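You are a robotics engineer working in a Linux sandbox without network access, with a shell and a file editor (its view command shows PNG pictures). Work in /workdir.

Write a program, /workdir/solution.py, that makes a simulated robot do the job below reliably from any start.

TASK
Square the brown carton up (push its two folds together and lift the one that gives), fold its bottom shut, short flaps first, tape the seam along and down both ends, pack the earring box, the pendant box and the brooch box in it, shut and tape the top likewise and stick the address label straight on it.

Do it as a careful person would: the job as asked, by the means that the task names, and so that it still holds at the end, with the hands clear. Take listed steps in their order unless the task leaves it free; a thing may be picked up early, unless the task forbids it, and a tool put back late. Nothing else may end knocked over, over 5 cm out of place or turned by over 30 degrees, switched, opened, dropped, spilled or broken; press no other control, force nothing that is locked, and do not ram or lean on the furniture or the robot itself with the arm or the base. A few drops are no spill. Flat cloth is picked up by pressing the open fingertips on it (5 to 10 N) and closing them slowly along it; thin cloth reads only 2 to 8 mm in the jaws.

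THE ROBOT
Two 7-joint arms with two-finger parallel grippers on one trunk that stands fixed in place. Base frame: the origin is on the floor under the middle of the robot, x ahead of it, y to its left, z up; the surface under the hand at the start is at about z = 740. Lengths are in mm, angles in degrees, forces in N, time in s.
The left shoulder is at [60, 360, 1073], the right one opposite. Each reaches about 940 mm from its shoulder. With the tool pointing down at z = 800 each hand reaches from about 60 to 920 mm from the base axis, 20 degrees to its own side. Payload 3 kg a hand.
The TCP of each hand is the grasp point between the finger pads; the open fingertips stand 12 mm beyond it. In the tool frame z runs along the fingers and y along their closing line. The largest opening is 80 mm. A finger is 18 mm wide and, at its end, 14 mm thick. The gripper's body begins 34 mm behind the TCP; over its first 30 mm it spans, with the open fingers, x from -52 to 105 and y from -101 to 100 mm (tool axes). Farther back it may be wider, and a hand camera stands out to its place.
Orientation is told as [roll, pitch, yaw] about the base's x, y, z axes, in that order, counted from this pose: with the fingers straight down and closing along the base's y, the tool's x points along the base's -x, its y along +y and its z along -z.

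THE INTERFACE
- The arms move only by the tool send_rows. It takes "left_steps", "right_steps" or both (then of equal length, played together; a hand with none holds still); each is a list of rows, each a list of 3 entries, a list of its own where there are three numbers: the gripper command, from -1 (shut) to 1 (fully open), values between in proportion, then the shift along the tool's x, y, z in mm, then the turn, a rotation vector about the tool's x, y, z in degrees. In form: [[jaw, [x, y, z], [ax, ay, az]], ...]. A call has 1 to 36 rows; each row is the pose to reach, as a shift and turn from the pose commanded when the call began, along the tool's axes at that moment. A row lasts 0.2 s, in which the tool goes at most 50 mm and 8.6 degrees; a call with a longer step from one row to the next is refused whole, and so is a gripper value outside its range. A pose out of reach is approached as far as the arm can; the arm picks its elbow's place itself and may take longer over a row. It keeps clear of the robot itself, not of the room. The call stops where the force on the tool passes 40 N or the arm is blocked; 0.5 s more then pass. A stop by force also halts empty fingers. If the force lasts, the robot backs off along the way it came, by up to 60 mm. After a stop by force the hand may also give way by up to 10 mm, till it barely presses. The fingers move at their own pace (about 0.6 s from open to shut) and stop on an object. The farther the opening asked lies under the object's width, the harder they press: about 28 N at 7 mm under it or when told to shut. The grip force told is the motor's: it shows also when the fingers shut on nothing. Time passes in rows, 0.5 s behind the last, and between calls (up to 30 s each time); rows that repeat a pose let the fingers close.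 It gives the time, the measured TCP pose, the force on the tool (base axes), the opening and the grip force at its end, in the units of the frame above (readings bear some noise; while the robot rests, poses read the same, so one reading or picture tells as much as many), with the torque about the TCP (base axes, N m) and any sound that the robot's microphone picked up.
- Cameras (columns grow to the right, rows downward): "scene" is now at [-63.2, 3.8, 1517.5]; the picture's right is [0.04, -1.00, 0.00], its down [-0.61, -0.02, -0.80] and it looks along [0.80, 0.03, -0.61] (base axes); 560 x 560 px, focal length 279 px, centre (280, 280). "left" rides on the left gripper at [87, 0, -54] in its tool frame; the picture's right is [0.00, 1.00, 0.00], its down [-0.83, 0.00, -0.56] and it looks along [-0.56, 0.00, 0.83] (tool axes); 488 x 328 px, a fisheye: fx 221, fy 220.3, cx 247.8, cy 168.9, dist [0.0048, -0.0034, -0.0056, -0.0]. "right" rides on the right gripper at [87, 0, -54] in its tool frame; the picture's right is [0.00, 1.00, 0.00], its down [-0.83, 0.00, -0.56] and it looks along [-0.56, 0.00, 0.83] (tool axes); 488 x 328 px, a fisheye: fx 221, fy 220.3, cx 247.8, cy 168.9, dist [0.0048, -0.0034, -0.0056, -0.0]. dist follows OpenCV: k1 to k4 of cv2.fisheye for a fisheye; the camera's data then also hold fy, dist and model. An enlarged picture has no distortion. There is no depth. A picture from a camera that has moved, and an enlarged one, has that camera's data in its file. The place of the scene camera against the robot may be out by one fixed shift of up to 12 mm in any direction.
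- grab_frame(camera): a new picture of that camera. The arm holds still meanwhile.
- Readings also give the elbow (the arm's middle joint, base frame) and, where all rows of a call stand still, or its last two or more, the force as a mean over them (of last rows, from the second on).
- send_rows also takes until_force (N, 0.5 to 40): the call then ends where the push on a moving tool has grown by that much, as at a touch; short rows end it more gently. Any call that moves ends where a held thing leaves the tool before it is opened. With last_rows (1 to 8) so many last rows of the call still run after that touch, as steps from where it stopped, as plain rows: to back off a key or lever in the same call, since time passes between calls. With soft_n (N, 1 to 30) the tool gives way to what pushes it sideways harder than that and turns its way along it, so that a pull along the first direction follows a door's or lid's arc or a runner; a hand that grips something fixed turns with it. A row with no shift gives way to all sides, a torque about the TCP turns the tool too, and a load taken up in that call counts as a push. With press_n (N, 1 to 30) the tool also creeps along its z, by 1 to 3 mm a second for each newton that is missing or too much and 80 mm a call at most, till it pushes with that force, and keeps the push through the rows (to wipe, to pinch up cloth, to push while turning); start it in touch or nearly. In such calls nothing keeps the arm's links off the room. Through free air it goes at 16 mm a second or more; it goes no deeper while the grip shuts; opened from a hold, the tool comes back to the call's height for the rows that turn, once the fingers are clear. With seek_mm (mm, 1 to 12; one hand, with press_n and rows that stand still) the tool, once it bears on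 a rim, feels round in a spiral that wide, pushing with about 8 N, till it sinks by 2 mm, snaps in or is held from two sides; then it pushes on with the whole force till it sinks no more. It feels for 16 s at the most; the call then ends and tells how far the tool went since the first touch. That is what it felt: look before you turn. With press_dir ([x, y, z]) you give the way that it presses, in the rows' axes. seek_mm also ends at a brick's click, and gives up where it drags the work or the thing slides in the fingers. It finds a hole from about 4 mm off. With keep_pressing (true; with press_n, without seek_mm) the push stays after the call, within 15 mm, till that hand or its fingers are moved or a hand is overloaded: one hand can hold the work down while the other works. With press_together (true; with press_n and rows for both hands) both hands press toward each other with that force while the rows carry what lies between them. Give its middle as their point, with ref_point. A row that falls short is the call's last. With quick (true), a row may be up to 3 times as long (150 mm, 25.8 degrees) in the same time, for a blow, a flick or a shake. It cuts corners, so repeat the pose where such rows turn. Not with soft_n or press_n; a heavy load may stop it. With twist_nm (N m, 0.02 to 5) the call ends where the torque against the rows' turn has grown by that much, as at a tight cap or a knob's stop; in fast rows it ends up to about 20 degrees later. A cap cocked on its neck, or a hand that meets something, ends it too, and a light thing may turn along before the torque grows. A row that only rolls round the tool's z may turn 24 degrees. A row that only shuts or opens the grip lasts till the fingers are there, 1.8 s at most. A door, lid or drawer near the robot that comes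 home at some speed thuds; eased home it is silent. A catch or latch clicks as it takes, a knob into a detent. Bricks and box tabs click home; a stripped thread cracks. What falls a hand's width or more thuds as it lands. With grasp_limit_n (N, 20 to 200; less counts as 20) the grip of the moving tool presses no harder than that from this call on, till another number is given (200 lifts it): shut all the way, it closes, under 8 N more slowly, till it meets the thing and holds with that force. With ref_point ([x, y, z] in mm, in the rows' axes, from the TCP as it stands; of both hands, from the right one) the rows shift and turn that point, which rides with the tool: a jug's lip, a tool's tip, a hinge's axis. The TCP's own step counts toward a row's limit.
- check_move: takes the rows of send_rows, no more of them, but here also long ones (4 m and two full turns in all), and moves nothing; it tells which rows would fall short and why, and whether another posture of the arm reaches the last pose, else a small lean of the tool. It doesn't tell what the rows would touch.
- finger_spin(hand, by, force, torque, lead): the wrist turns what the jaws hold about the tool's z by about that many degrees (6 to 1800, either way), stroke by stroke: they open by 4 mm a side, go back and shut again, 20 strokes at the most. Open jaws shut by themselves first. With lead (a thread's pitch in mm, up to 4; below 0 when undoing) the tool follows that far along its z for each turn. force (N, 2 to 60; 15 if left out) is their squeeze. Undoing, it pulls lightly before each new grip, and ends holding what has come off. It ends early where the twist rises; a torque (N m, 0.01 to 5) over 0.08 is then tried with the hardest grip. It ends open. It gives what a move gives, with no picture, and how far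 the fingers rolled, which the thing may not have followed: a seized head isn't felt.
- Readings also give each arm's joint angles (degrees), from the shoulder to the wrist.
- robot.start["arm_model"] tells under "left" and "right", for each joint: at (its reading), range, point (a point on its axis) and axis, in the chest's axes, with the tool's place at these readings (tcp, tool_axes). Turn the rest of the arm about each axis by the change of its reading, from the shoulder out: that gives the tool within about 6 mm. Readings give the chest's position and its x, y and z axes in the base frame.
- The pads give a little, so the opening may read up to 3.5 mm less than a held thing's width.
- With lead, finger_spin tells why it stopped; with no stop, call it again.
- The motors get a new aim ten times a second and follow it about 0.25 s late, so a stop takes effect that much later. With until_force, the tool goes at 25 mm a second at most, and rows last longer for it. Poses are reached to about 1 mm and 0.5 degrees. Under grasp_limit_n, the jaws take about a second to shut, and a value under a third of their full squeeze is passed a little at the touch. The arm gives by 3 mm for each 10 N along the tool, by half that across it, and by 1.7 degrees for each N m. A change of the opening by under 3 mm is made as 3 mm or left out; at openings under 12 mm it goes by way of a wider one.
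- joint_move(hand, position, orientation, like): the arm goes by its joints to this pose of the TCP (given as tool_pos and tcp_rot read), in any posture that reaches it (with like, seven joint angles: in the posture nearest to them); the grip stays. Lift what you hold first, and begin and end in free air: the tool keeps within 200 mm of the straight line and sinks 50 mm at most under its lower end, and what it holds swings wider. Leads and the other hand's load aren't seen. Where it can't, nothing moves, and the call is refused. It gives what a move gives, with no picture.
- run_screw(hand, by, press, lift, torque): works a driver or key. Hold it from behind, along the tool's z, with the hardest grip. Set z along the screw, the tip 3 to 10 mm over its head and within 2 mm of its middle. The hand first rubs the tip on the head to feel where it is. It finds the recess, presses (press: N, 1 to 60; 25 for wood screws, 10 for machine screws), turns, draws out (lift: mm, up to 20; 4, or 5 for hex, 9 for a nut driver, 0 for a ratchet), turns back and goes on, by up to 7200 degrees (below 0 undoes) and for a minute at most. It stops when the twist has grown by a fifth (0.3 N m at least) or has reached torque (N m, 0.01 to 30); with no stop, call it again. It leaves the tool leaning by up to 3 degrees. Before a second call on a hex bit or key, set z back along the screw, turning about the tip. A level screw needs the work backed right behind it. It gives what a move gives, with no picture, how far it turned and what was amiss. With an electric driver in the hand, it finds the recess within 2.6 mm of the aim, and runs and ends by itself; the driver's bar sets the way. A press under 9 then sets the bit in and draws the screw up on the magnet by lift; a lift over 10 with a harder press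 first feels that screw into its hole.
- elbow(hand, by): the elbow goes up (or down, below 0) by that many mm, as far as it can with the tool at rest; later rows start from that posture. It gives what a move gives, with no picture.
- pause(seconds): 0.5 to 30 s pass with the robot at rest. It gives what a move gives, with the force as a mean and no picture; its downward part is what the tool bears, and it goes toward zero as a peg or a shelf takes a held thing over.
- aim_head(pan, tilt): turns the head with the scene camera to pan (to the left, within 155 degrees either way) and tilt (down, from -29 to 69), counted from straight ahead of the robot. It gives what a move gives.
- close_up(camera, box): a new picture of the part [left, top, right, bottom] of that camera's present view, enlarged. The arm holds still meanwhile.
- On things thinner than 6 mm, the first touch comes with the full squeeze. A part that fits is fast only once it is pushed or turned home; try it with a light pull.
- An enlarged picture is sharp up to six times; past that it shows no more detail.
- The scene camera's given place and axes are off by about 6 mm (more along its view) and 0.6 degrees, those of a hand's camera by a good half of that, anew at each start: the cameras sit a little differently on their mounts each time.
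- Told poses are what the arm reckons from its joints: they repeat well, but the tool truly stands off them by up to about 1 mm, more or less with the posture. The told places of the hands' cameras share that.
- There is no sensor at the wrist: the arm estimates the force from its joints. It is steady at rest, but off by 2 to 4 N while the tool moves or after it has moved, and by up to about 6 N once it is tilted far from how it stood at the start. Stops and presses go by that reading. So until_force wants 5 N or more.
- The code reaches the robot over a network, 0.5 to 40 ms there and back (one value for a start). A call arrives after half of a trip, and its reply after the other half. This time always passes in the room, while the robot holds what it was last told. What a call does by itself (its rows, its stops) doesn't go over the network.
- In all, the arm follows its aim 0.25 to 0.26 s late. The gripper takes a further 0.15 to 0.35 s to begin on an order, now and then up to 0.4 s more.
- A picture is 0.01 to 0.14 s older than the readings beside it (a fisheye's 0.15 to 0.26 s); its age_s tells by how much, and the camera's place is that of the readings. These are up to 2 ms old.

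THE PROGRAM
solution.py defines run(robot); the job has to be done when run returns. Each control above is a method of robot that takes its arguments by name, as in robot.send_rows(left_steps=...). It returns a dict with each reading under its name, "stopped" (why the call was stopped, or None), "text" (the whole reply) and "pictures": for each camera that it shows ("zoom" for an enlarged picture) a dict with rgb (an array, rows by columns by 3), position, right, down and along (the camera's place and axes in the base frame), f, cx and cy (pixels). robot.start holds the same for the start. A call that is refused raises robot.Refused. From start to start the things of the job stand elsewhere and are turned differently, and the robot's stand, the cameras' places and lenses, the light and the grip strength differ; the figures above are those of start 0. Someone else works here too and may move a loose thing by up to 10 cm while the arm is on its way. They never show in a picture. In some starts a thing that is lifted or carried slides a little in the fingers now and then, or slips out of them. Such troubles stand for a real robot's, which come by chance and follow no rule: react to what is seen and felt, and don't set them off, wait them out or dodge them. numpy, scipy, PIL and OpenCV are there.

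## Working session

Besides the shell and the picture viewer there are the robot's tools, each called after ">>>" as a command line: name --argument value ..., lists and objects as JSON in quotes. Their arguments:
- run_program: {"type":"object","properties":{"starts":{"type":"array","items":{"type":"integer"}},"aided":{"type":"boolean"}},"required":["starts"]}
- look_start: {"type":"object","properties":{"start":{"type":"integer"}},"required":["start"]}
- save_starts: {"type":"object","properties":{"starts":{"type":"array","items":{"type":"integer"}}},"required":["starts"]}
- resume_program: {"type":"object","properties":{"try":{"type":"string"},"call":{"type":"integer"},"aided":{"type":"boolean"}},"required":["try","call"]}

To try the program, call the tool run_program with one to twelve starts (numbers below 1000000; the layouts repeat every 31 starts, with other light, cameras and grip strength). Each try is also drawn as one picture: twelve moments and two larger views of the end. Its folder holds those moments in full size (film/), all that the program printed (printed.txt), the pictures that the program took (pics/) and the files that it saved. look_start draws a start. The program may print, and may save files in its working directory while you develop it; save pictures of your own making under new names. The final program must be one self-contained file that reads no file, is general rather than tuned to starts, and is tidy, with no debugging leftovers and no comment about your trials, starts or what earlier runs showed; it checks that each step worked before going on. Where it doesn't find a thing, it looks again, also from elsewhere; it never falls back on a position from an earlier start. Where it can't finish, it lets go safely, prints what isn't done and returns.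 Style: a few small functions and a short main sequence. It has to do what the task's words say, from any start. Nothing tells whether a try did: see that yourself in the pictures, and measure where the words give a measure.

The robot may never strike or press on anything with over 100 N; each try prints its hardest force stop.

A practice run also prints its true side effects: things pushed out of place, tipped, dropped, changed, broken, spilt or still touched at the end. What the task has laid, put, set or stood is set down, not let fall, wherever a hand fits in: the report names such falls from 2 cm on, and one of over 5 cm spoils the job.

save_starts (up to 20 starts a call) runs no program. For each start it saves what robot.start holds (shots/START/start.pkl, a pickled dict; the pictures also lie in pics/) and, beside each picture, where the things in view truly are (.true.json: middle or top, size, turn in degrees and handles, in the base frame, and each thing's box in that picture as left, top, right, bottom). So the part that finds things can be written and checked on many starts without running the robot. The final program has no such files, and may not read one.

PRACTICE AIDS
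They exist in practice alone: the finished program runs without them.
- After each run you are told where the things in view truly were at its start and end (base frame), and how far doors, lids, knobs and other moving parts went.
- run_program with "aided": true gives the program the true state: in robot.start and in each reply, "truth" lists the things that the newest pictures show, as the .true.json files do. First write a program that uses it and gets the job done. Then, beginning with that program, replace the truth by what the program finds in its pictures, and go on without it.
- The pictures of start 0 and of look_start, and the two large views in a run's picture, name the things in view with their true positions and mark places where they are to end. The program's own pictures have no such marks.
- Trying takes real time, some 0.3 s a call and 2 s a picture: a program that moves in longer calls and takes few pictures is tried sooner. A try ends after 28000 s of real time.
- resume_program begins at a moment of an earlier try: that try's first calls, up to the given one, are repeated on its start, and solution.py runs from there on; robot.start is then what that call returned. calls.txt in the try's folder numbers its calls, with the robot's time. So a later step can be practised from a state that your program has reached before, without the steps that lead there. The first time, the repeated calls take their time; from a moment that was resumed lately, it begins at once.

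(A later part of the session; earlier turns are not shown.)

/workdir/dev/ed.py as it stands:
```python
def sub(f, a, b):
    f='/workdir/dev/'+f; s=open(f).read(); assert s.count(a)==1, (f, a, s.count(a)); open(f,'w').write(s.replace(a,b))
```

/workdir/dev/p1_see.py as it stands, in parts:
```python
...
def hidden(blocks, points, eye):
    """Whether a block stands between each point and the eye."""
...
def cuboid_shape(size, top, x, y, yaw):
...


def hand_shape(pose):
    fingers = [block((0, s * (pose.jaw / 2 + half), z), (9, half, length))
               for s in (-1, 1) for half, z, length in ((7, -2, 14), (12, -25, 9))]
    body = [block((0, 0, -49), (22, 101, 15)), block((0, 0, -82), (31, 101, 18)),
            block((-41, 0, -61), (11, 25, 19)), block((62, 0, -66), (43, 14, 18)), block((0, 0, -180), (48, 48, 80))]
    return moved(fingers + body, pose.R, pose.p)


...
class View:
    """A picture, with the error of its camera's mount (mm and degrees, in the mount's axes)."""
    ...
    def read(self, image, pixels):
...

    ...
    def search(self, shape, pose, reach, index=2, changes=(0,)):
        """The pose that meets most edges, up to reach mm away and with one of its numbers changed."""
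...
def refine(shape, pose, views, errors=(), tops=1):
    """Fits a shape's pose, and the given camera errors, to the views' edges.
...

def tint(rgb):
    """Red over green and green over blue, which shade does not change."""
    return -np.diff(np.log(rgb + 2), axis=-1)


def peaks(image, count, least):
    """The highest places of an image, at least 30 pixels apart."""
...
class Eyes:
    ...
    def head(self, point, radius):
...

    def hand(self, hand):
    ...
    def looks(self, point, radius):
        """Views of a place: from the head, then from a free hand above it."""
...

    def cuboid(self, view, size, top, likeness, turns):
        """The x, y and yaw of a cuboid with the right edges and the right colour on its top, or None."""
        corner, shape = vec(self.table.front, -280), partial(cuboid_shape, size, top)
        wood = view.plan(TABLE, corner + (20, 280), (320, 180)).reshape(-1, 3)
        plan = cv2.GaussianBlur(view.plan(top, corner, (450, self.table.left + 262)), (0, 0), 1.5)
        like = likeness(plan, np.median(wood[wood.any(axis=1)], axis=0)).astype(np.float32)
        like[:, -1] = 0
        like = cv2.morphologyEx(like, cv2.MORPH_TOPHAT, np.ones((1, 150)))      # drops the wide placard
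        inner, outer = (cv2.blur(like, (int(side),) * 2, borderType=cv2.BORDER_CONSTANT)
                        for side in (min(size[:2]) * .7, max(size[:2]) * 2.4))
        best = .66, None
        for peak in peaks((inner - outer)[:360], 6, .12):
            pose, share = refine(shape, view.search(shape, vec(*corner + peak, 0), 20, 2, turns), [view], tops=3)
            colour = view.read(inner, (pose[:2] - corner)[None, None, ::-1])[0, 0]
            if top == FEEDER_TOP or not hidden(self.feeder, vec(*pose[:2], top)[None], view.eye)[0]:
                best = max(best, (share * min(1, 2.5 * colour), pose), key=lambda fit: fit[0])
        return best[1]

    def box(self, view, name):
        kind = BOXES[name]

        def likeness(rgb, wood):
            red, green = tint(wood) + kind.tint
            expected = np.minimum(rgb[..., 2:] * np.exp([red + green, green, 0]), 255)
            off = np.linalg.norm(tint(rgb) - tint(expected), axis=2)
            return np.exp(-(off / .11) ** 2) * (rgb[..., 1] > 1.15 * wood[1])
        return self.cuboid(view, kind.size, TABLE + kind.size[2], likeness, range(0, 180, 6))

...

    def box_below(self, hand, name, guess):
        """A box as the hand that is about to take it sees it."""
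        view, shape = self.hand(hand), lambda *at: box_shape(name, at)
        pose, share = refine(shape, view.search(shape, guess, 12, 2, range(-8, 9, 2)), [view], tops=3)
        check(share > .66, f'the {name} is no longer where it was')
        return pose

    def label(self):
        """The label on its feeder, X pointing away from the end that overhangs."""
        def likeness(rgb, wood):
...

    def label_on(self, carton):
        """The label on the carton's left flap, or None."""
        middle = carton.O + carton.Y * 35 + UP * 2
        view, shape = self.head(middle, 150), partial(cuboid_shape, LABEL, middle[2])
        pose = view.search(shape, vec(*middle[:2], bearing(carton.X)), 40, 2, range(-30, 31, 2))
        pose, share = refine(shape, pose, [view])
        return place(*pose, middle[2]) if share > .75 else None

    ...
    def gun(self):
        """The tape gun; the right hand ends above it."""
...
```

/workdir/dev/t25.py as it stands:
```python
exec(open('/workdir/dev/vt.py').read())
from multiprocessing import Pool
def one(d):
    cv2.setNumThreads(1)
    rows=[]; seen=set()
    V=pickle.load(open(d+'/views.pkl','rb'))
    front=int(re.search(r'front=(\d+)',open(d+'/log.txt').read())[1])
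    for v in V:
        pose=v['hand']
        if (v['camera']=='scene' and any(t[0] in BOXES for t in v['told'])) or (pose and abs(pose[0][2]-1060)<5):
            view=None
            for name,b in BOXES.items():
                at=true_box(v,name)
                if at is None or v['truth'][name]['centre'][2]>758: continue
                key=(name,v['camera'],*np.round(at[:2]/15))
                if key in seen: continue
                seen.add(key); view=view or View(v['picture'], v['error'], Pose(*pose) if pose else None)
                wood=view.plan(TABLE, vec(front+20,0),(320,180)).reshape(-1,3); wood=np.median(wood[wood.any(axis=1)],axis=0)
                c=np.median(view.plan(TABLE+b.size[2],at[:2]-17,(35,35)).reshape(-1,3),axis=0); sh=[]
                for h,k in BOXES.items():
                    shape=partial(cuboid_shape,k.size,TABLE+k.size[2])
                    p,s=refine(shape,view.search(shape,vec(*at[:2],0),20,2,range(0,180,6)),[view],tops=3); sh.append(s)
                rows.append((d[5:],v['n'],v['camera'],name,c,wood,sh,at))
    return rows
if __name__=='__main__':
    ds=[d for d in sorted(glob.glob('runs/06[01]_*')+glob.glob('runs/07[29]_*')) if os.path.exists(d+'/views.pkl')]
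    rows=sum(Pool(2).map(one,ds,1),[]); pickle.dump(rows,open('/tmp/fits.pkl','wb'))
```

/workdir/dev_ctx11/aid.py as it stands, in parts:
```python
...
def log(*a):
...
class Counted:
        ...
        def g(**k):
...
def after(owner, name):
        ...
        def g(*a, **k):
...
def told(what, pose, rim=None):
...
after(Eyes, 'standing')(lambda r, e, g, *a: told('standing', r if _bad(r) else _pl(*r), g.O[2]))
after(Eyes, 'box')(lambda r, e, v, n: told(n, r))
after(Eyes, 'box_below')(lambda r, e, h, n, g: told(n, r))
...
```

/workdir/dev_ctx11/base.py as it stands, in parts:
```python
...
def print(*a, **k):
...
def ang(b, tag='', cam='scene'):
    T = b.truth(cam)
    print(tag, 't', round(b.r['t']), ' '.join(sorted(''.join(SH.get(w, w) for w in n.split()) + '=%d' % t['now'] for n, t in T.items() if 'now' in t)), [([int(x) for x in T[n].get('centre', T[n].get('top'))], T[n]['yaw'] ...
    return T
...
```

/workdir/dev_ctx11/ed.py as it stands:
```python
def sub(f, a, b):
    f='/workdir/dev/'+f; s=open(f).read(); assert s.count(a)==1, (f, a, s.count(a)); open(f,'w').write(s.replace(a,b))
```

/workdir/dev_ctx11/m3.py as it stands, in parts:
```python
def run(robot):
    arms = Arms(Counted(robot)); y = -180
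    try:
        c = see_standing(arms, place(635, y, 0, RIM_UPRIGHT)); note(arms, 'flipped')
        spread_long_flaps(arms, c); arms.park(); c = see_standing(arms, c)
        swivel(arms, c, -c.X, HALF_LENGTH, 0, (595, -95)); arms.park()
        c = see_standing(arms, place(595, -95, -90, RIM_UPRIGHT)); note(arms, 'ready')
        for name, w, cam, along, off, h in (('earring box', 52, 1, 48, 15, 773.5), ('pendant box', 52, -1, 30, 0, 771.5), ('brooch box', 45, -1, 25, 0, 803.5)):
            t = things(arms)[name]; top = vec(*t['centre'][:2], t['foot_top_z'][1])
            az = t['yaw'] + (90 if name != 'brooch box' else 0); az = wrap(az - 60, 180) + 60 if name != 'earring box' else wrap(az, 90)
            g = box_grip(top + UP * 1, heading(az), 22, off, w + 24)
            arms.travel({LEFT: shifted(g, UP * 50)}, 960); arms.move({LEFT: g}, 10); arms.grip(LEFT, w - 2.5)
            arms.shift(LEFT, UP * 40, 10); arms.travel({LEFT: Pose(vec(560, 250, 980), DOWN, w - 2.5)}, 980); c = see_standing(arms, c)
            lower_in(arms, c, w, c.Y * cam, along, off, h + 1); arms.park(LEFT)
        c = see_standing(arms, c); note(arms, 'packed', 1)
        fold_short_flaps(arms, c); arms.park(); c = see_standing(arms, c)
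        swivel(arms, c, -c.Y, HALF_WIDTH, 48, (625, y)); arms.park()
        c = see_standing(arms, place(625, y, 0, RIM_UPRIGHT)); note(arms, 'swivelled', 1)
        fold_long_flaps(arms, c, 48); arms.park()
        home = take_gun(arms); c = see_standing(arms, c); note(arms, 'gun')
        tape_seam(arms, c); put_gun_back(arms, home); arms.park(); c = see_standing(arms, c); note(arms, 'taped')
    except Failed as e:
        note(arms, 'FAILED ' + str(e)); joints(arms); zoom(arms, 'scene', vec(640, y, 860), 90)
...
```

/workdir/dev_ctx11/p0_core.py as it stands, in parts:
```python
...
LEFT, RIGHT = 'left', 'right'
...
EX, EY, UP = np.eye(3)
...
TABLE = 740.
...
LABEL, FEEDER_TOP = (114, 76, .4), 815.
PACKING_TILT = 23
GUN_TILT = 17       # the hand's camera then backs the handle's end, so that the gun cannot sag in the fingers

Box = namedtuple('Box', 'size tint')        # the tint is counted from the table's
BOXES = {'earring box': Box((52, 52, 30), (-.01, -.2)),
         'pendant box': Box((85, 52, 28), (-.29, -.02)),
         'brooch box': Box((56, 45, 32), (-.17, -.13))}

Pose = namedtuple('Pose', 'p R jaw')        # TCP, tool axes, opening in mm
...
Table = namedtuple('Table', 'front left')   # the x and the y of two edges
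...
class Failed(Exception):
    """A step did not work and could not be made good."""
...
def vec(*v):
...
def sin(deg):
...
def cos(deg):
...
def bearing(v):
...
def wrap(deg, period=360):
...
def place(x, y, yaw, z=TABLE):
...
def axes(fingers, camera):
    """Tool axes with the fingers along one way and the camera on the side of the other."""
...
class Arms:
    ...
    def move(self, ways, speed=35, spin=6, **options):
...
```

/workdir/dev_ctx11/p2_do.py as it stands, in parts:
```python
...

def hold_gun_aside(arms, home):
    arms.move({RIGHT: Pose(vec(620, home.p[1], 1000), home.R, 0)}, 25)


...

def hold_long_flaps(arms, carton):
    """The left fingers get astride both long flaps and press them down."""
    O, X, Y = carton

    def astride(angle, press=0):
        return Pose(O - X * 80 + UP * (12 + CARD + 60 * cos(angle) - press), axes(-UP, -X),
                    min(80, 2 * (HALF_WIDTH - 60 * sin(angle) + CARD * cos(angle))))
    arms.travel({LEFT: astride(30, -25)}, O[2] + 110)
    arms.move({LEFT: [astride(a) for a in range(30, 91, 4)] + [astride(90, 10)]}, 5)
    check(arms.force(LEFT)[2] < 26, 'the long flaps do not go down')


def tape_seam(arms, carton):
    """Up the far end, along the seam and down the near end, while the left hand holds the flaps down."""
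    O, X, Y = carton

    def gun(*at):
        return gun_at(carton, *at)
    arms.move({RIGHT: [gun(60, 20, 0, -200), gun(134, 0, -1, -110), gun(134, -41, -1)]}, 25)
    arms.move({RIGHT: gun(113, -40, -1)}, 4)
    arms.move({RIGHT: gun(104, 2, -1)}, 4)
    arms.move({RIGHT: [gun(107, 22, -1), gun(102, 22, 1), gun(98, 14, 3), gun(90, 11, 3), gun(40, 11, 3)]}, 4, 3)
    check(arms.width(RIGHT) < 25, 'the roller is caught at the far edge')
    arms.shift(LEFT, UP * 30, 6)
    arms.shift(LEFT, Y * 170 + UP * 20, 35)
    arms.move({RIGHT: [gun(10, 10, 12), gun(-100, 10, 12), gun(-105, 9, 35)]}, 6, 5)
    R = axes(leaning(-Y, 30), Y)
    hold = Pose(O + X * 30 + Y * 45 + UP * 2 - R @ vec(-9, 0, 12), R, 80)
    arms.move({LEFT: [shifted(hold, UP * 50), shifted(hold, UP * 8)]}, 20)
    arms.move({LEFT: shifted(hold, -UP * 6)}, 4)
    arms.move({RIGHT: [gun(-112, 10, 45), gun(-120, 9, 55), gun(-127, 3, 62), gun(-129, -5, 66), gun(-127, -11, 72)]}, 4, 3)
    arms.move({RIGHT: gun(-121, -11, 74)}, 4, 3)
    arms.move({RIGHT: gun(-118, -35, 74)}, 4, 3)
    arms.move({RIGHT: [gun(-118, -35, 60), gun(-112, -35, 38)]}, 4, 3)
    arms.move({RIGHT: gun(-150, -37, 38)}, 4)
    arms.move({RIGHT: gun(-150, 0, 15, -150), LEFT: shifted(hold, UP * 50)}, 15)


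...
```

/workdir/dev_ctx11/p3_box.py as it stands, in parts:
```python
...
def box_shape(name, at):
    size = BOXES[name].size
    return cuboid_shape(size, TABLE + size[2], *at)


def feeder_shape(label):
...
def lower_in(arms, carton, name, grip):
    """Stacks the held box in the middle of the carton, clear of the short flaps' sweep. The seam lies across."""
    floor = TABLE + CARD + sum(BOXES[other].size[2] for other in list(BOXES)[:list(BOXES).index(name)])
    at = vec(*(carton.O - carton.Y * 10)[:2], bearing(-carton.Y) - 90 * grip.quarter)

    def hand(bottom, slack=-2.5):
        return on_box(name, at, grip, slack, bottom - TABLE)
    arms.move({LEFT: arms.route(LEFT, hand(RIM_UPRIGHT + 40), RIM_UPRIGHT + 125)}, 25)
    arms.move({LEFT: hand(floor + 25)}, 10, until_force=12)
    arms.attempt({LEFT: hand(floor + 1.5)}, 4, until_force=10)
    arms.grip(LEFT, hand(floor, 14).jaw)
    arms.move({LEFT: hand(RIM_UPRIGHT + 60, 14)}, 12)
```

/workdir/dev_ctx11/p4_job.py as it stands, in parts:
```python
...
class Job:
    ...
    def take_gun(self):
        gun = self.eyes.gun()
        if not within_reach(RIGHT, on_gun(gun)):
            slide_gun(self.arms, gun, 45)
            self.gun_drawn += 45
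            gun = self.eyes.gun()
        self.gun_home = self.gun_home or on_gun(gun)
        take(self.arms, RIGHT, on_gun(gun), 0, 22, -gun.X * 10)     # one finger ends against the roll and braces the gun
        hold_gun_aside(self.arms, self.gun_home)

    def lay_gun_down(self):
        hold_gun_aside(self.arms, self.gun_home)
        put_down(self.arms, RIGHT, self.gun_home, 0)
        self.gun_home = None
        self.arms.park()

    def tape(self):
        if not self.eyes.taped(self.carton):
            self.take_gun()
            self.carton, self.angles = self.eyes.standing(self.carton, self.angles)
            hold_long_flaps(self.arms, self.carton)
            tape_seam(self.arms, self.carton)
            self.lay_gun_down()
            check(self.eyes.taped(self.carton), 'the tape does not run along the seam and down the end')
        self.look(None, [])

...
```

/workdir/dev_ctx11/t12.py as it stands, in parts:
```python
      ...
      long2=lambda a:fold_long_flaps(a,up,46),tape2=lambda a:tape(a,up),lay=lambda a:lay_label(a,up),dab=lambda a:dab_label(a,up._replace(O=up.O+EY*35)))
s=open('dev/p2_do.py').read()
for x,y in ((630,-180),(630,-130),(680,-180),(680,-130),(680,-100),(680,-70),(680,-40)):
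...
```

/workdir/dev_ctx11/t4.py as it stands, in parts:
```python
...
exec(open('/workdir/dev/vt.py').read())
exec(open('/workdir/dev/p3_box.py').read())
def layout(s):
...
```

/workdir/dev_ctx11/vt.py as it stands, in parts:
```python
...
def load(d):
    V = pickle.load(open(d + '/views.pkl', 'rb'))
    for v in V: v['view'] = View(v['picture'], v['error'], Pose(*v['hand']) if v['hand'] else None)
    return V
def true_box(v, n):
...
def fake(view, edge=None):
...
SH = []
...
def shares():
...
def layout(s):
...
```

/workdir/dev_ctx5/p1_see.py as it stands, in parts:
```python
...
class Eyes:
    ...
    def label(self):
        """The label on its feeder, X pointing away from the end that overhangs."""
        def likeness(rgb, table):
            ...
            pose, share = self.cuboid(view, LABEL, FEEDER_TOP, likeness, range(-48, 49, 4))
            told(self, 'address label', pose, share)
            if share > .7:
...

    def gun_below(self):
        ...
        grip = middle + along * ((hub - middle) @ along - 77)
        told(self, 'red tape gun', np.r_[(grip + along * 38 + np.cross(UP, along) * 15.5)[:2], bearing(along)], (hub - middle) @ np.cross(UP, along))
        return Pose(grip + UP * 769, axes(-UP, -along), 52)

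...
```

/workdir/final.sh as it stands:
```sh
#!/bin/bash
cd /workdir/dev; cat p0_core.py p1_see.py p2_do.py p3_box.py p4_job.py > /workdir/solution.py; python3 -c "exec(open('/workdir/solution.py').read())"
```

```bash
cd /workdir; cp dev/p1_see.py /tmp/p1_old.py; python3 - <<'EOF'
exec(open('/workdir/dev/ed.py').read())
s=open('dev/p1_see.py').read()
a=s.index("    def cuboid(self, view"); b=s.index("    def box_below(self")
s=s[:a]+'''    def pale_patches(self, view, top, side):
        """Places where something pale, about side mm wide, has its top at that height."""
        corner, size = vec(self.table.front, -280), (450, self.table.left + 262)
        wood = view.plan(TABLE, corner + (20, 280), (320, size[1] - 280)).reshape(-1, 3)
        wood, plan = np.median(wood[wood.any(axis=1)], axis=0), cv2.GaussianBlur(view.plan(top, corner, size), (0, 0), 1.5)
        pale = (plan[..., 1] > 1.15 * wood[1]) & (tint(plan).sum(axis=2) < tint(wood).sum() - .15)
        pale[:, -1] = False
        pale = cv2.morphologyEx(pale.astype(np.float32), cv2.MORPH_TOPHAT, np.ones((1, 150)))       # drops the placard
        inner, outer = (cv2.blur(pale, (k, k), borderType=cv2.BORDER_CONSTANT) for k in (side * 2 // 3, side * 3))
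        return [corner + peak for peak in peaks((inner - outer)[:360], 7, .2)]

    def boxes_in(self, view, names):
        """Tells the pale patches apart by the size of box whose edges they meet best."""
        fits, found = [], {}
        for patch, name in product(self.pale_patches(view, TABLE + 30, 52), names):
            if not hidden(self.feeder, vec(*patch, TABLE + 30)[None], view.eye)[0]:
                fits.append((name, *fit(view, box_shape(name), patch, range(0, 180, 6))))
        for name, pose, share in sorted(fits, key=lambda fit: -fit[2]):
            if share > .72 and name not in found and all(np.hypot(*(pose - at)[:2]) > 42 for at in found.values()):
                found[name] = pose
        return found

    def boxes(self, names):
        """The x, y and yaw of each named box on the table."""
        found = {}
        for view in self.looks(vec(720, 100, TABLE), 360):
            found = {**self.boxes_in(view, names), **found}
            if len(found) == len(names):
                return {name: found[name] for name in names}
        raise Failed('not to be seen: ' + ', '.join(name for name in names if name not in found))

'''+s[b:]
s=s.replace("fit(view, box_shape(name), patch, range(0, 180, 6))","fit_top(view, lambda *at: box_shape(name, at), patch, range(0, 180, 6))")
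a=s.index("        def likeness(rgb, wood):\n            return rgb.min"); b=s.index("    def label_on(self")
s=s[:a]+'''        shape = partial(cuboid_shape, LABEL, FEEDER_TOP)
        for view in self.looks(vec(820, 120, FEEDER_TOP), 280):
            fits = [fit_top(view, shape, patch, range(-48, 49, 4)) for patch in self.pale_patches(view, FEEDER_TOP, 90)]
            pose, share = max(fits, key=lambda fit: fit[1], default=(None, 0))
            if share > .7:
                self.feeder = feeder_shape(place(*pose, FEEDER_TOP))
                return place(*pose, FEEDER_TOP)
        raise Failed('the label is not to be seen')

'''+s[b:]
s=s.replace('''def tint(rgb):''','''def fit_top(view, shape, spot, turns):
    """The x, y and yaw of a shape with a light top near a spot, and the share of its edges that are met."""
    return refine(shape, view.search(shape, vec(*spot, 0), 20, 2, turns), [view], tops=3)


def tint(rgb):''')
open('dev/p1_see.py','w').write(s)
EOF
cat > dev/t26.py <<'EOF'
exec(open('/workdir/dev/vt.py').read())
from multiprocessing import Pool
def one(d):
    cv2.setNumThreads(1)
    out=[]; seen=set(); n=0
    V=pickle.load(open(d+'/views.pkl','rb')); L=open(d+'/log.txt').read()
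    table=Table(*map(int,re.search(r'front=(\d+), left=(\d+)',L).groups())); feeder=np.empty((0,5,3))
    for v in V:
        pose=v['hand']; lab=[t for t in v['told'] if t[0]=='address label' and t[1][1]>-60 and t[1][0]>730]
        isbox=(v['camera']=='scene' and any(t[0] in BOXES for t in v['told'])) or (pose and abs(pose[0][2]-1060)<5)
        if not(lab or isbox): continue
        e=fake(View(v['picture'], v['error'], Pose(*pose) if pose else None)); e.table=table; e.feeder=feeder; SH.clear()
        if lab:
            t=v['truth'].get('address label')
            try:
                p=e.label(); feeder=e.feeder; sh=sorted(shares())[::-1]
                if t:
                    err=np.r_[p.O[:2]-t['centre'][:2],wrap(bearing(p.X)-t['yaw']-90,180)]
                    if abs(err).max()>4 or sh[0]<.82 or sh[1:] and sh[1]>.62: out.append(f"#{v['n']} label {err} {sh}")
            except Failed: out.append(f"#{v['n']} label NONE {shares()}")
            continue
        T={name:true_box(v,name) for name in BOXES if name in v['truth'] and v['truth'][name]['centre'][2]<758}
        key=(v['camera'],*[tuple(np.round(a[:2]/10)) for a in T.values()],round(v['truth'].get('brown carton',{'centre':[0,0,0]})['centre'][2]/20))
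        if key in seen: continue
        seen.add(key); n+=1
        names=list(BOXES)[min([list(BOXES).index(k) for k in T]+[2]):] if 'earring box' in v['truth'] else list(BOXES)
        F=e.boxes_in(e.head(),names)
        for name in names:
            if name in T and name not in F: out.append(f"#{v['n']}{v['camera'][0]} {name} MISSED {T[name]}")
            elif name in F and name not in T: out.append(f"#{v['n']}{v['camera'][0]} {name} notruth {F[name]}")
            elif name in F and (np.hypot(*(F[name]-T[name])[:2])>6 or abs(wrap(F[name][2]-T[name][2],90 if 'ear' in name else 180))>3): out.append(f"#{v['n']}{v['camera'][0]} {name} WRONG {F[name]} {T[name]}")
    return d[5:],n,out
if __name__=='__main__':
    ds=sys.argv[1:] or [d for d in sorted(glob.glob('runs/06[01]_*')+glob.glob('runs/07[29]_*')) if os.path.exists(d+'/views.pkl')]
    for d,n,out in Pool(2).imap(one,ds): print(d,n,*out,sep='\n    ' if len(out)>1 else ' ',flush=True)
EOF
time OMP_NUM_THREADS=1 OPENBLAS_NUM_THREADS=1 python3 dev/t26.py
```

```text
060_start36
    10
    #23 label [-0.9  0.4 -0.1] [0.8, 0.8, 0.8, 0.64, 0.64, 0.38, 0.3]
    #362 label [-0.8  0.4  0. ] [0.81, 0.81, 0.81, 0.68, 0.53, 0.52, 0.38]
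060_start37 4 #22 label [ 0.8 -1.5 -0.1] [0.89, 0.89, 0.62, 0.52, 0.47, 0.41, 0.31]
060_start43
    9
    #22 label [ 3.  -1.1 -0.7] [0.96, 0.96, 0.5, 0.5, 0.46, 0.46, 0.32]
    #433 label [ 3.  -1.1 -0.7] [0.96, 0.96, 0.62, 0.5, 0.5, 0.46, 0.42]
060_start45
    11
    #22 label [-2.2  1.3  0.7] [0.84, 0.84, 0.66, 0.52, 0.52, 0.43, 0.24]
    #416 label [-2.2  1.3  0.7] [0.84, 0.84, 0.68, 0.66, 0.52, 0.38, 0.27]
060_start46
    8
    #22 label [ 2.  -0.6  0.1] [0.84, 0.82, 0.82, 0.82, 0.5, 0.49, 0.44]
    #451 label [ 1.9 -0.5  0.1] [0.82, 0.82, 0.64, 0.5, 0.5, 0.5, 0.49]
060_start47
    8
    #22 label [-3.2  1.   0.1] [0.82, 0.82, 0.81, 0.8, 0.75, 0.33, 0.32]
    #341 label [-3.2  1.   0.1] [0.82, 0.82, 0.82, 0.77, 0.77, 0.6, 0.38]
060_start59
    9
    #22 label [-0.6  0.9  0.4] [0.81, 0.8, 0.8, 0.5, 0.48, 0.38, 0.34]
    #382 label [-0.5  0.9  0.4] [0.81, 0.81, 0.81, 0.8, 0.73, 0.5, 0.48]
060_start60
    11
    #23 label [ 4.1 -1.6 -0.7] [0.96, 0.96, 0.74, 0.69, 0.55, 0.44, 0.26]
    #1767r earring box WRONG [675.6 291.3  45.2] [672. 292. -49.]
    #1767r brooch box WRONG [591.9 356.9 172.1] [588. 360.   0.]
    #1920 label [ 4.1 -1.6 -0.7] [0.96, 0.96, 0.74, 0.71, 0.42, 0.35, 0.26]
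060_start63 4 #22 label [ 0.4 -1.3 -0.2] [0.81, 0.8, 0.78, 0.51, 0.48, 0.47, 0.44]
060_start71
    11
    #22 label [ 2.6 -1.2 -0.8] [1.0, 1.0, 1.0, 0.73, 0.5, 0.5, 0.37]
    #479 label [ 2.6 -1.2 -0.8] [1.0, 1.0, 0.7, 0.7, 0.5, 0.5, 0.5]
060_start80
    8
    #22 label [1.  0.3 0. ] [0.95, 0.94, 0.91, 0.89, 0.69, 0.49, 0.34]
    #367 label [0.9 0.3 0. ] [0.89, 0.87, 0.84, 0.62, 0.62, 0.58, 0.45]
060_start85 12 #22 label [ 1.   1.3 -0. ] [1.0, 1.0, 1.0, 0.75, 0.52, 0.5, 0.46]
061_start100
    7
    #22 label [-1.7  1.1  0.1] [0.8, 0.8, 0.8, 0.61, 0.5, 0.5, 0.44]
    #363 label [-1.7  1.1  0. ] [0.8, 0.8, 0.79, 0.62, 0.61, 0.5, 0.5]
061_start101
    7
    #22 label [ 4.2 -0.8 -1. ] [0.95, 0.95, 0.94, 0.5, 0.47, 0.4, 0.27]
    #422 label [ 4.2 -0.8 -1. ] [0.95, 0.95, 0.95, 0.95, 0.63, 0.5, 0.49]
061_start102
    12
    #22 label [-2.  -0.2 -0.2] [0.91, 0.89, 0.89, 0.68, 0.5, 0.35, 0.32]
    #693 label [-2.  -0.2 -0.2] [0.92, 0.92, 0.69, 0.57, 0.5, 0.5, 0.2]
061_start107
    8
    #22 label [-3.4  1.5  0.8] [0.81, 0.81, 0.5, 0.5, 0.49, 0.33, 0.3]
    #280r brooch box WRONG [621.4 156.9  55.1] [ 623.  157. -129.]
061_start116
    10
    #22 label [ 2.8  0.1 -0.4] [1.0, 1.0, 1.0, 1.0, 0.5, 0.48, 0.43]
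    #197s brooch box MISSED [861. -42.  -3.]
    #200l brooch box MISSED [861. -42.  -3.]
    #341s brooch box MISSED [861. -42.  -3.]
    #344l earring box MISSED [658.  -1. 149.]
    #355s earring box MISSED [751.  59.  88.]
    #355s brooch box MISSED [861. -42.  -3.]
    #358l earring box MISSED [751.  59.  88.]
    #358l brooch box MISSED [861. -42.  -3.]
061_start122
    12
    #22 label [ 1.8 -2.2 -0.7] [0.79, 0.79, 0.78, 0.75, 0.54, 0.49, 0.34]
    #477 label [ 1.8 -2.2 -0.7] [0.79, 0.79, 0.78, 0.75, 0.53, 0.48, 0.34]
061_start93 2 #22 label [ 1.  -0.4 -0.5] [0.89, 0.89, 0.67, 0.5, 0.5, 0.42, 0.36]
061_start94
    13
    #22 label [0.3 0.7 0.1] [0.98, 0.95, 0.76, 0.5, 0.5, 0.48, 0.44]
    #131l brooch box WRONG [ 965.  -254.2  154.5] [805. 311.   0.]
    #432 label [0.3 0.7 0.1] [0.98, 0.98, 0.73, 0.5, 0.5, 0.48, 0.44]
061_start95
    8
    #22 label [ 2.8 -1.7 -0.7] [0.82, 0.82, 0.63, 0.48, 0.46, 0.46, 0.45]
    #380 label [ 2.8 -1.8 -0.7] [0.82, 0.82, 0.82, 0.63, 0.46, 0.46, 0.22]
061_start96
    8
    #22 label [-0.6 -0.   0.3] [0.85, 0.85, 0.66, 0.61, 0.57, 0.38, 0.36]
    #422 label [-0.5 -0.   0.3] [0.85, 0.85, 0.85, 0.66, 0.61, 0.57, 0.35]
061_start97
    8
    #22 label [-1.2  1.4  0.4] [1.0, 1.0, 1.0, 0.65, 0.5, 0.39, 0.36]
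    #365 label [-1.1  1.4  0.4] [1.0, 1.0, 0.7, 0.65, 0.65, 0.5, 0.5]
061_start99
    10
    #22 label [-1.8  0.6  0.1] [0.85, 0.81, 0.81, 0.58, 0.48, 0.35, 0.26]
    #408 label [-1.8  0.6  0. ] [0.87, 0.81, 0.81, 0.81, 0.67, 0.63, 0.63]
072_start103
    10
    #22 label [ 2.7 -1.   0.2] [0.96, 0.96, 0.6, 0.52, 0.52, 0.39, 0.34]
    #405 label [ 2.7 -1.1  0.2] [0.96, 0.96, 0.96, 0.59, 0.52, 0.52, 0.36]
072_start104
    6
    #22 label [ 3.   0.3 -0.6] [1.0, 1.0, 1.0, 0.5, 0.42, 0.38, 0.38]
    #331 label [ 3.  -0.5 -0.7] [1.0, 1.0, 1.0, 0.65, 0.48, 0.44, 0.38]
072_start106 3 #22 label [-0.6  0.2 -0.2] [0.87, 0.87, 0.87, 0.53, 0.53, 0.52, 0.26]
072_start107
    11
    #22 label [-3.7  1.4  0.8] [0.81, 0.81, 0.66, 0.5, 0.5, 0.3, 0.27]
    #428 label [-3.6  1.4  0.8] [0.81, 0.81, 0.66, 0.5, 0.5, 0.5, 0.22]
072_start110 3 #22 label [ 2.  -0.7 -0.7] [0.92, 0.92, 0.76, 0.5, 0.48, 0.41, 0.39]
072_start112
    8
    #22 label [-0.6 -0.5 -0.2] [0.8, 0.8, 0.71, 0.52, 0.49, 0.48, 0.44]
    #371 label [-0.7 -0.5 -0.2] [0.8, 0.8, 0.66, 0.66, 0.52, 0.48, 0.44]
072_start113
    8
    #22 label [-0.2 -0.   0. ] [0.81, 0.81, 0.65, 0.48, 0.48, 0.41, 0.35]
    #390 label [-0.2 -0.   0. ] [0.81, 0.81, 0.67, 0.67, 0.65, 0.49, 0.49]
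072_start115
    8
    #23 label [-0.5 -0.1  0.1] [0.91, 0.91, 0.91, 0.67, 0.64, 0.45, 0.23]
    #393 label [-0.5 -0.1  0.1] [0.92, 0.89, 0.88, 0.88, 0.77, 0.77, 0.41]
072_start116 13 #22 label [ 3.5  0.1 -0.5] [1.0, 1.0, 0.7, 0.5, 0.5, 0.46, 0.46]
072_start117
    7
    #22 label [-2.6  2.2  0.4] [0.88, 0.88, 0.88, 0.63, 0.52, 0.5, 0.21]
    #407 label [-2.6  2.2  0.4] [0.9, 0.9, 0.9, 0.63, 0.63, 0.5, 0.5]
072_start118
    9
    #22 label [ 3.3 -0.1 -0.1] [0.95, 0.95, 0.64, 0.58, 0.5, 0.46, 0.33]
    #438 label [ 3.2 -0.1 -0.1] [0.95, 0.95, 0.78, 0.66, 0.5, 0.46, 0.44]
072_start97
    7
    #22 label [-1.   1.2  0.4] [1.0, 1.0, 1.0, 0.65, 0.5, 0.5, 0.41]
    #358 label [-0.9  1.2  0.4] [1.0, 1.0, 0.69, 0.65, 0.65, 0.5, 0.5]
079_start110 7 #22 label [ 1.9 -0.6 -0.7] [0.92, 0.92, 0.92, 0.5, 0.48, 0.4, 0.38]
079_start116
    12
    #22 label [ 3.2  0.2 -0.5] [1.0, 1.0, 0.69, 0.5, 0.5, 0.48, 0.43]
    #549 label [ 3.1  0.2 -0.5] [1.0, 1.0, 0.66, 0.63, 0.5, 0.5, 0.33]
079_start119
    9
    #5r earring box WRONG [613.   10.7  59.7] [612.  18. 151.]
    #5r pendant box WRONG [659.7 125.3  46.5] [660. 134.  46.]
    #5r brooch box WRONG [712.3  28.9  89.2] [713.  36. -88.]
    #26 label [ 0.8 -0.8 -0.4] [0.81, 0.81, 0.68, 0.52, 0.36, 0.34, 0.34]
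    #418 label [ 1.6 -0.3 -0.5] [0.95, 0.81, 0.81, 0.81, 0.5, 0.5, 0.34]
079_start120
    7
    #22 label [ 0.1 -0.5 -0.1] [0.8, 0.8, 0.8, 0.52, 0.48, 0.39, 0.38]
    #370 label [ 0.1 -0.5 -0.2] [0.81, 0.81, 0.81, 0.8, 0.65, 0.52, 0.48]
079_start123 10 #22 label [ 0.1 -0.  -0. ] [0.89, 0.88, 0.88, 0.69, 0.5, 0.5, 0.34]
079_start124 9 #22 label [ 1.5 -1.6 -0.7] [0.82, 0.82, 0.81, 0.51, 0.51, 0.38, 0.37]
079_start125
    8
    #22 label [-1.7  1.4  0.1] [0.8, 0.8, 0.66, 0.51, 0.47, 0.47, 0.46]
    #392 label [-1.7  1.4  0.1] [0.82, 0.82, 0.69, 0.51, 0.47, 0.47, 0.46]
079_start129
    9
    #23 label [ 1.4 -1.3 -0.4] [0.95, 0.94, 0.91, 0.68, 0.36, 0.27, 0.25]
    #438 label [ 1.3 -1.3 -0.4] [0.94, 0.94, 0.94, 0.6, 0.6, 0.5, 0.39]
079_start136
    8
    #22 label [-2.1  0.8  0.1] [0.87, 0.87, 0.5, 0.47, 0.46, 0.46, 0.31]
    #422 label [-2.1  0.8  0.1] [0.87, 0.87, 0.62, 0.5, 0.47, 0.46, 0.45]
079_start139
    9
    #22 label [ 4.  -0.1  0.1] [1.0, 1.0, 0.67, 0.52, 0.52, 0.51, 0.49]
    #361l brooch box WRONG [698.  251.2   3.3] [698. 252. 180.]
    #447 label [ 4.  -0.1  0.1] [1.0, 1.0, 0.75, 0.64, 0.52, 0.52, 0.49]
079_start147
    10
    #22 label [ 0.4  2.7 -0.1] [1.0, 1.0, 1.0, 0.76, 0.49, 0.46, 0.33]
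    #489 label [ 0.4  2.7 -0.1] [1.0, 1.0, 1.0, 1.0, 0.5, 0.5, 0.28]
079_start152
    8
    #22 label [ 0.3 -0.6  0.2] [0.85, 0.85, 0.8, 0.51, 0.49, 0.34, 0.29]
    #383 label [ 0.3 -0.6  0.2] [0.85, 0.85, 0.85, 0.8, 0.71, 0.51, 0.48]
real	6m28.826s
user	12m33.339s
sys	0m14.592s
```

```bash
cd /workdir; python3 - <<'EOF'
exec(open('/workdir/dev/ed.py').read())
s=open('dev/p1_see.py').read()
a=s.index("    def pale_patches(self"); b=s.index("    def box_below(self")
s=s[:a]+'''    def paleness(self, view, top, corner):
        """The table from above at that height, 1 where something is lighter and less brown than the wood."""
        size = 450, self.table.left + 262
        wood = view.plan(TABLE, corner + (20, 280), (320, size[1] - 280)).reshape(-1, 3)
        wood = np.median(wood[wood.any(axis=1)], axis=0)
        plan = cv2.GaussianBlur(view.plan(top, corner, size), (0, 0), 1.5)
        pale = (plan[..., 1] > 1.15 * wood[1]) & (tint(plan).sum(axis=2) < tint(wood).sum() - .15)
        pale[:, -1] = False
        return cv2.morphologyEx(pale.astype(np.float32), cv2.MORPH_TOPHAT, np.ones((1, 150)))   # drops the wide placard

    def pale_things(self, view, shapes, top, side, turns):
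        """The x, y and yaw of named shapes, about side mm wide, told apart by how their edges fit the pale patches."""
        corner, fits, found = vec(self.table.front, -280), [], {}
        pale = self.paleness(view, top, corner)
        inner, outer = (cv2.blur(pale, (k, k), borderType=cv2.BORDER_CONSTANT) for k in (side * 2 // 3, side * 3))
        for peak, (name, shape) in product(peaks((inner - outer)[:360], 7, .2), shapes.items()):
            pose, share = refine(shape, view.search(shape, vec(*corner + peak, 0), 20, 2, turns), [view], tops=3)
            if top == FEEDER_TOP or not hidden(self.feeder, vec(*pose[:2], top)[None], view.eye)[0]:
                colour = view.read(inner, (pose[:2] - corner)[None, None, ::-1])[0, 0]
                fits.append((share * min(1, 2 * colour), name, pose))
        for share, name, pose in sorted(fits, key=lambda fit: -fit[0]):
            if share > .7 and name not in found and all(np.hypot(*(pose - at)[:2]) > 42 for at in found.values()):
                found[name] = pose
        return found

    def boxes(self, names):
        """The x, y and yaw of each named box on the table."""
        shapes, found = {name: partial(box_shape, name) for name in names}, {}
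        for view in self.looks(vec(720, 100, TABLE), 360):
            found = {**self.pale_things(view, shapes, TABLE + 30, 52, range(0, 180, 6)), **found}
            if len(found) == len(names):
                return {name: found[name] for name in names}
        raise Failed('not to be seen: ' + ', '.join(name for name in names if name not in found))

'''+s[b:]
a=s.index("        shape = partial(cuboid_shape, LABEL, FEEDER_TOP)\n"); b=s.index("    def label_on(self")
s=s[:a]+'''        shapes = {'label': partial(cuboid_shape, LABEL, FEEDER_TOP)}
        for view in self.looks(vec(820, 120, FEEDER_TOP), 280):
            for pose in self.pale_things(view, shapes, FEEDER_TOP, 90, range(-48, 49, 4)).values():
                self.feeder = feeder_shape(place(*pose, FEEDER_TOP))
                return place(*pose, FEEDER_TOP)
        raise Failed('the label is not to be seen')

'''+s[b:]
a=s.index("def fit_top("); b=s.index("def tint(rgb)")
s=s[:a]+s[b:]
s=s.replace("{name: partial(box_shape, name) for name in names}","{name: box_form(name) for name in names}")
s=s.replace("self.hand(hand), lambda *at: box_shape(name, at)","self.hand(hand), box_form(name)")
s=s.replace('''def hand_shape(pose):''','''def box_form(name):
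    """The box's shape as a function of its x, y and yaw."""
    return partial(cuboid_shape, BOXES[name], TABLE + BOXES[name][2])


def hand_shape(pose):''')
open('dev/p1_see.py','w').write(s)
sub('p0_core.py', """Box = namedtuple('Box', 'size tint')        # the tint is counted from the table's
BOXES = {'earring box': Box((52, 52, 30), (-.01, -.2)),
         'pendant box': Box((85, 52, 28), (-.29, -.02)),
         'brooch box': Box((56, 45, 32), (-.17, -.13))}
""", """BOXES = {'earring box': (52, 52, 30), 'pendant box': (85, 52, 28), 'brooch box': (56, 45, 32)}
""")
sub('p0_core.py', "GUN_TILT = 17       # the hand's camera then backs the handle's end, so that the gun cannot sag in the fingers\n\n", "GUN_TILT = 17       # the hand's camera then backs the handle's end, so that the gun cannot sag in the fingers\n")
sub('p3_box.py', """    size = BOXES[name].size
    return cuboid_shape(size, TABLE + size[2], *at)
""", """    return box_form(name)(*at)
""")
s=open('dev/p3_box.py').read(); s=s.replace("BOXES[name].size","BOXES[name]").replace("BOXES[other].size","BOXES[other]"); open('dev/p3_box.py','w').write(s)
sub('aid.py', "after(Eyes, 'box')(lambda r, e, v, n: told(n, r))", "after(Eyes, 'pale_things')(lambda r, e, v, shapes, *a: [(_SHARES.clear(), told(n, r.get(n))) for n in shapes if n in BOXES])")
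s=open('dev/t26.py').read()
s=s.replace("F=e.boxes_in(e.head(),names)","F=e.pale_things(e.head(),{k:box_form(k) for k in names},TABLE+30,52,range(0,180,6))").replace("if abs(err).max()>4 or sh[0]<.82 or sh[1:] and sh[1]>.62:","if abs(err).max()>4.5 or sh[0]<.78:")
open('dev/t26.py','w').write(s)
EOF
grep -n "\.size\b" dev/p*.py; time OMP_NUM_THREADS=1 OPENBLAS_NUM_THREADS=1 python3 dev/t26.py | grep -v -E "^[0-9]+_start[0-9]+ [0-9]+$"
```

```text
060_start60
    11
    #1767r earring box WRONG [675.6 291.3  45.2] [672. 292. -49.]
    #1767r brooch box WRONG [591.9 356.9 172.1] [588. 360.   0.]
061_start107 8 #280r brooch box WRONG [621.4 156.9  55.1] [ 623.  157. -129.]
061_start116
    10
    #197s brooch box MISSED [861. -42.  -3.]
    #200l brooch box MISSED [861. -42.  -3.]
    #341s brooch box MISSED [861. -42.  -3.]
    #344l earring box MISSED [658.  -1. 149.]
    #355s earring box MISSED [751.  59.  88.]
    #355s brooch box MISSED [861. -42.  -3.]
    #358l earring box MISSED [751.  59.  88.]
    #358l brooch box MISSED [861. -42.  -3.]
061_start94 13 #131l brooch box WRONG [ 965.  -254.2  154.5] [805. 311.   0.]
079_start119
    9
    #5r earring box WRONG [613.   10.7  59.7] [612.  18. 151.]
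    #5r pendant box WRONG [659.7 125.3  46.5] [660. 134.  46.]
    #5r brooch box WRONG [712.3  28.9  89.2] [713.  36. -88.]
079_start139 9 #361l brooch box WRONG [698.  251.2   3.3] [698. 252. 180.]
real	7m6.239s
user	13m41.239s
sys	0m14.245s
```

```bash
cd /workdir; python3 - <<'EOF'
exec(open('/workdir/dev/ed.py').read())
sub('p1_see.py', """        inner, outer = (cv2.blur(pale, (k, k), borderType=cv2.BORDER_CONSTANT) for k in (side * 2 // 3, side * 3))
        for peak, (name, shape) in product(peaks((inner - outer)[:360], 7, .2), shapes.items()):""",
"""        inner, outer = (cv2.blur(pale, (k, k), borderType=cv2.BORDER_CONSTANT)[:360] for k in (side * 2 // 3, side * 3))
        for peak, (name, shape) in product(peaks(inner - outer, 7, .2), shapes.items()):""")
s=open('dev/p2_do.py').read()
a=s.index("def hold_gun_aside("); b=s.index("def hold_long_flaps(")
s=s[:a]+'''def holding_gun(roller, handle, side):
    """The right hand's pose for the place of the gun's roller, the way of its handle and the side of its roll."""
    fingers = np.cross(handle, side) * cos(GUN_TILT - 1) - handle * sin(GUN_TILT - 1)
    return Pose(roller + handle * 169 + side * 36, axes(fingers, handle), 0)


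def gun_at(carton, x, z, tilt, y=0):
    """With the roller x along the seam and z over the shut flaps."""
    O, X, Y = carton
    handle = UP * cos(tilt) - X * sin(tilt)
    return holding_gun(O + X * x + Y * y + UP * (z + 2), handle, np.cross(Y, handle))


def bring_gun(arms, carton):
    """Stands the gun up close above the table, where a fall does no harm, and takes it behind the carton."""
    O, X, Y = carton

    def low(x, y, yaw, rise):
        ahead = X * cos(yaw) + Y * sin(yaw)
        return holding_gun(vec(*O[:2], TABLE + 50) + X * x + Y * y, UP * sin(rise) - ahead * cos(rise), np.cross(UP, ahead))
    arms.move({RIGHT: [low(160, -385, -35, 22), low(110, -370, -60, 60), low(140, -130, -90, 85)]}, 35)
    arms.move({RIGHT: gun_at(carton, 134, -41, -1)}, 30)


'''+s[b:]
s=s.replace("""    arms.move({RIGHT: [gun(60, 20, 0, -200), gun(134, 0, -1, -110), gun(134, -41, -1)]}, 25)
""","")
open('dev/p2_do.py','w').write(s)
sub('p4_job.py', """        hold_gun_aside(self.arms, self.gun_home)

    def lay_gun_down(self):
        hold_gun_aside(self.arms, self.gun_home)
""", """
    def lay_gun_down(self):
        self.arms.move({RIGHT: self.gun_home._replace(p=vec(620, self.gun_home.p[1], 1000), jaw=0)}, 25)
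""")
sub('p4_job.py', """            tape_seam(self.arms, self.carton)
""", """            bring_gun(self.arms, self.carton)
            tape_seam(self.arms, self.carton)
""")
exec(open('/workdir/dev/vt.py').read())
for s in range(31):
    T=layout(s); g=T.get('red tape gun'); r=[t for n,t in T.items() if 'roll' in n or 'spare' in n]
    print(s, g and (g['centre'][:2], g['yaw']), [(t['centre'],t['size']) for t in r])
EOF
```

```text
0 ([725.0, -541.0], 8.0) []
1 ([766.0, -484.0], 10.0) []
2 None []
3 None []
4 None []
5 None []
6 ([749.0, -621.0], 10.0) []
7 None []
8 None []
9 None []
10 None []
11 ([755.0, -617.0], -1.0) []
12 None []
13 ([749.0, -521.0], 10.0) []
14 None []
15 None []
16 None []
17 ([777.0, -512.0], 8.0) []
18 None []
19 ([760.0, -494.0], 13.0) []
20 None []
21 None []
22 None []
23 None []
24 None []
25 ([767.0, -522.0], 7.0) []
26 None []
27 None []
28 None []
29 None []
30 None []
```

```bash
cd /workdir; wc -l dev/p*.py; cat mp.sh final.sh; ls runs | tail -15
```

```text
  229 dev/p0_core.py
  448 dev/p1_see.py
  340 dev/p2_do.py
  224 dev/p3_box.py
  226 dev/p4_job.py
 1467 total
#!/bin/bash
cd /workdir/dev; cat p0_core.py p1_see.py p2_do.py p3_box.py p4_job.py aid.py "$@" > /workdir/solution.py; python3 -c "exec(open('/workdir/solution.py').read())"
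#!/bin/bash
cd /workdir/dev; cat p0_core.py p1_see.py p2_do.py p3_box.py p4_job.py > /workdir/solution.py; python3 -c "exec(open('/workdir/solution.py').read())"
078_start117
078_start118
078_start93
079_start110
079_start116
079_start119
079_start120
079_start123
079_start124
079_start125
079_start129
079_start136
079_start139
079_start147
079_start152
```

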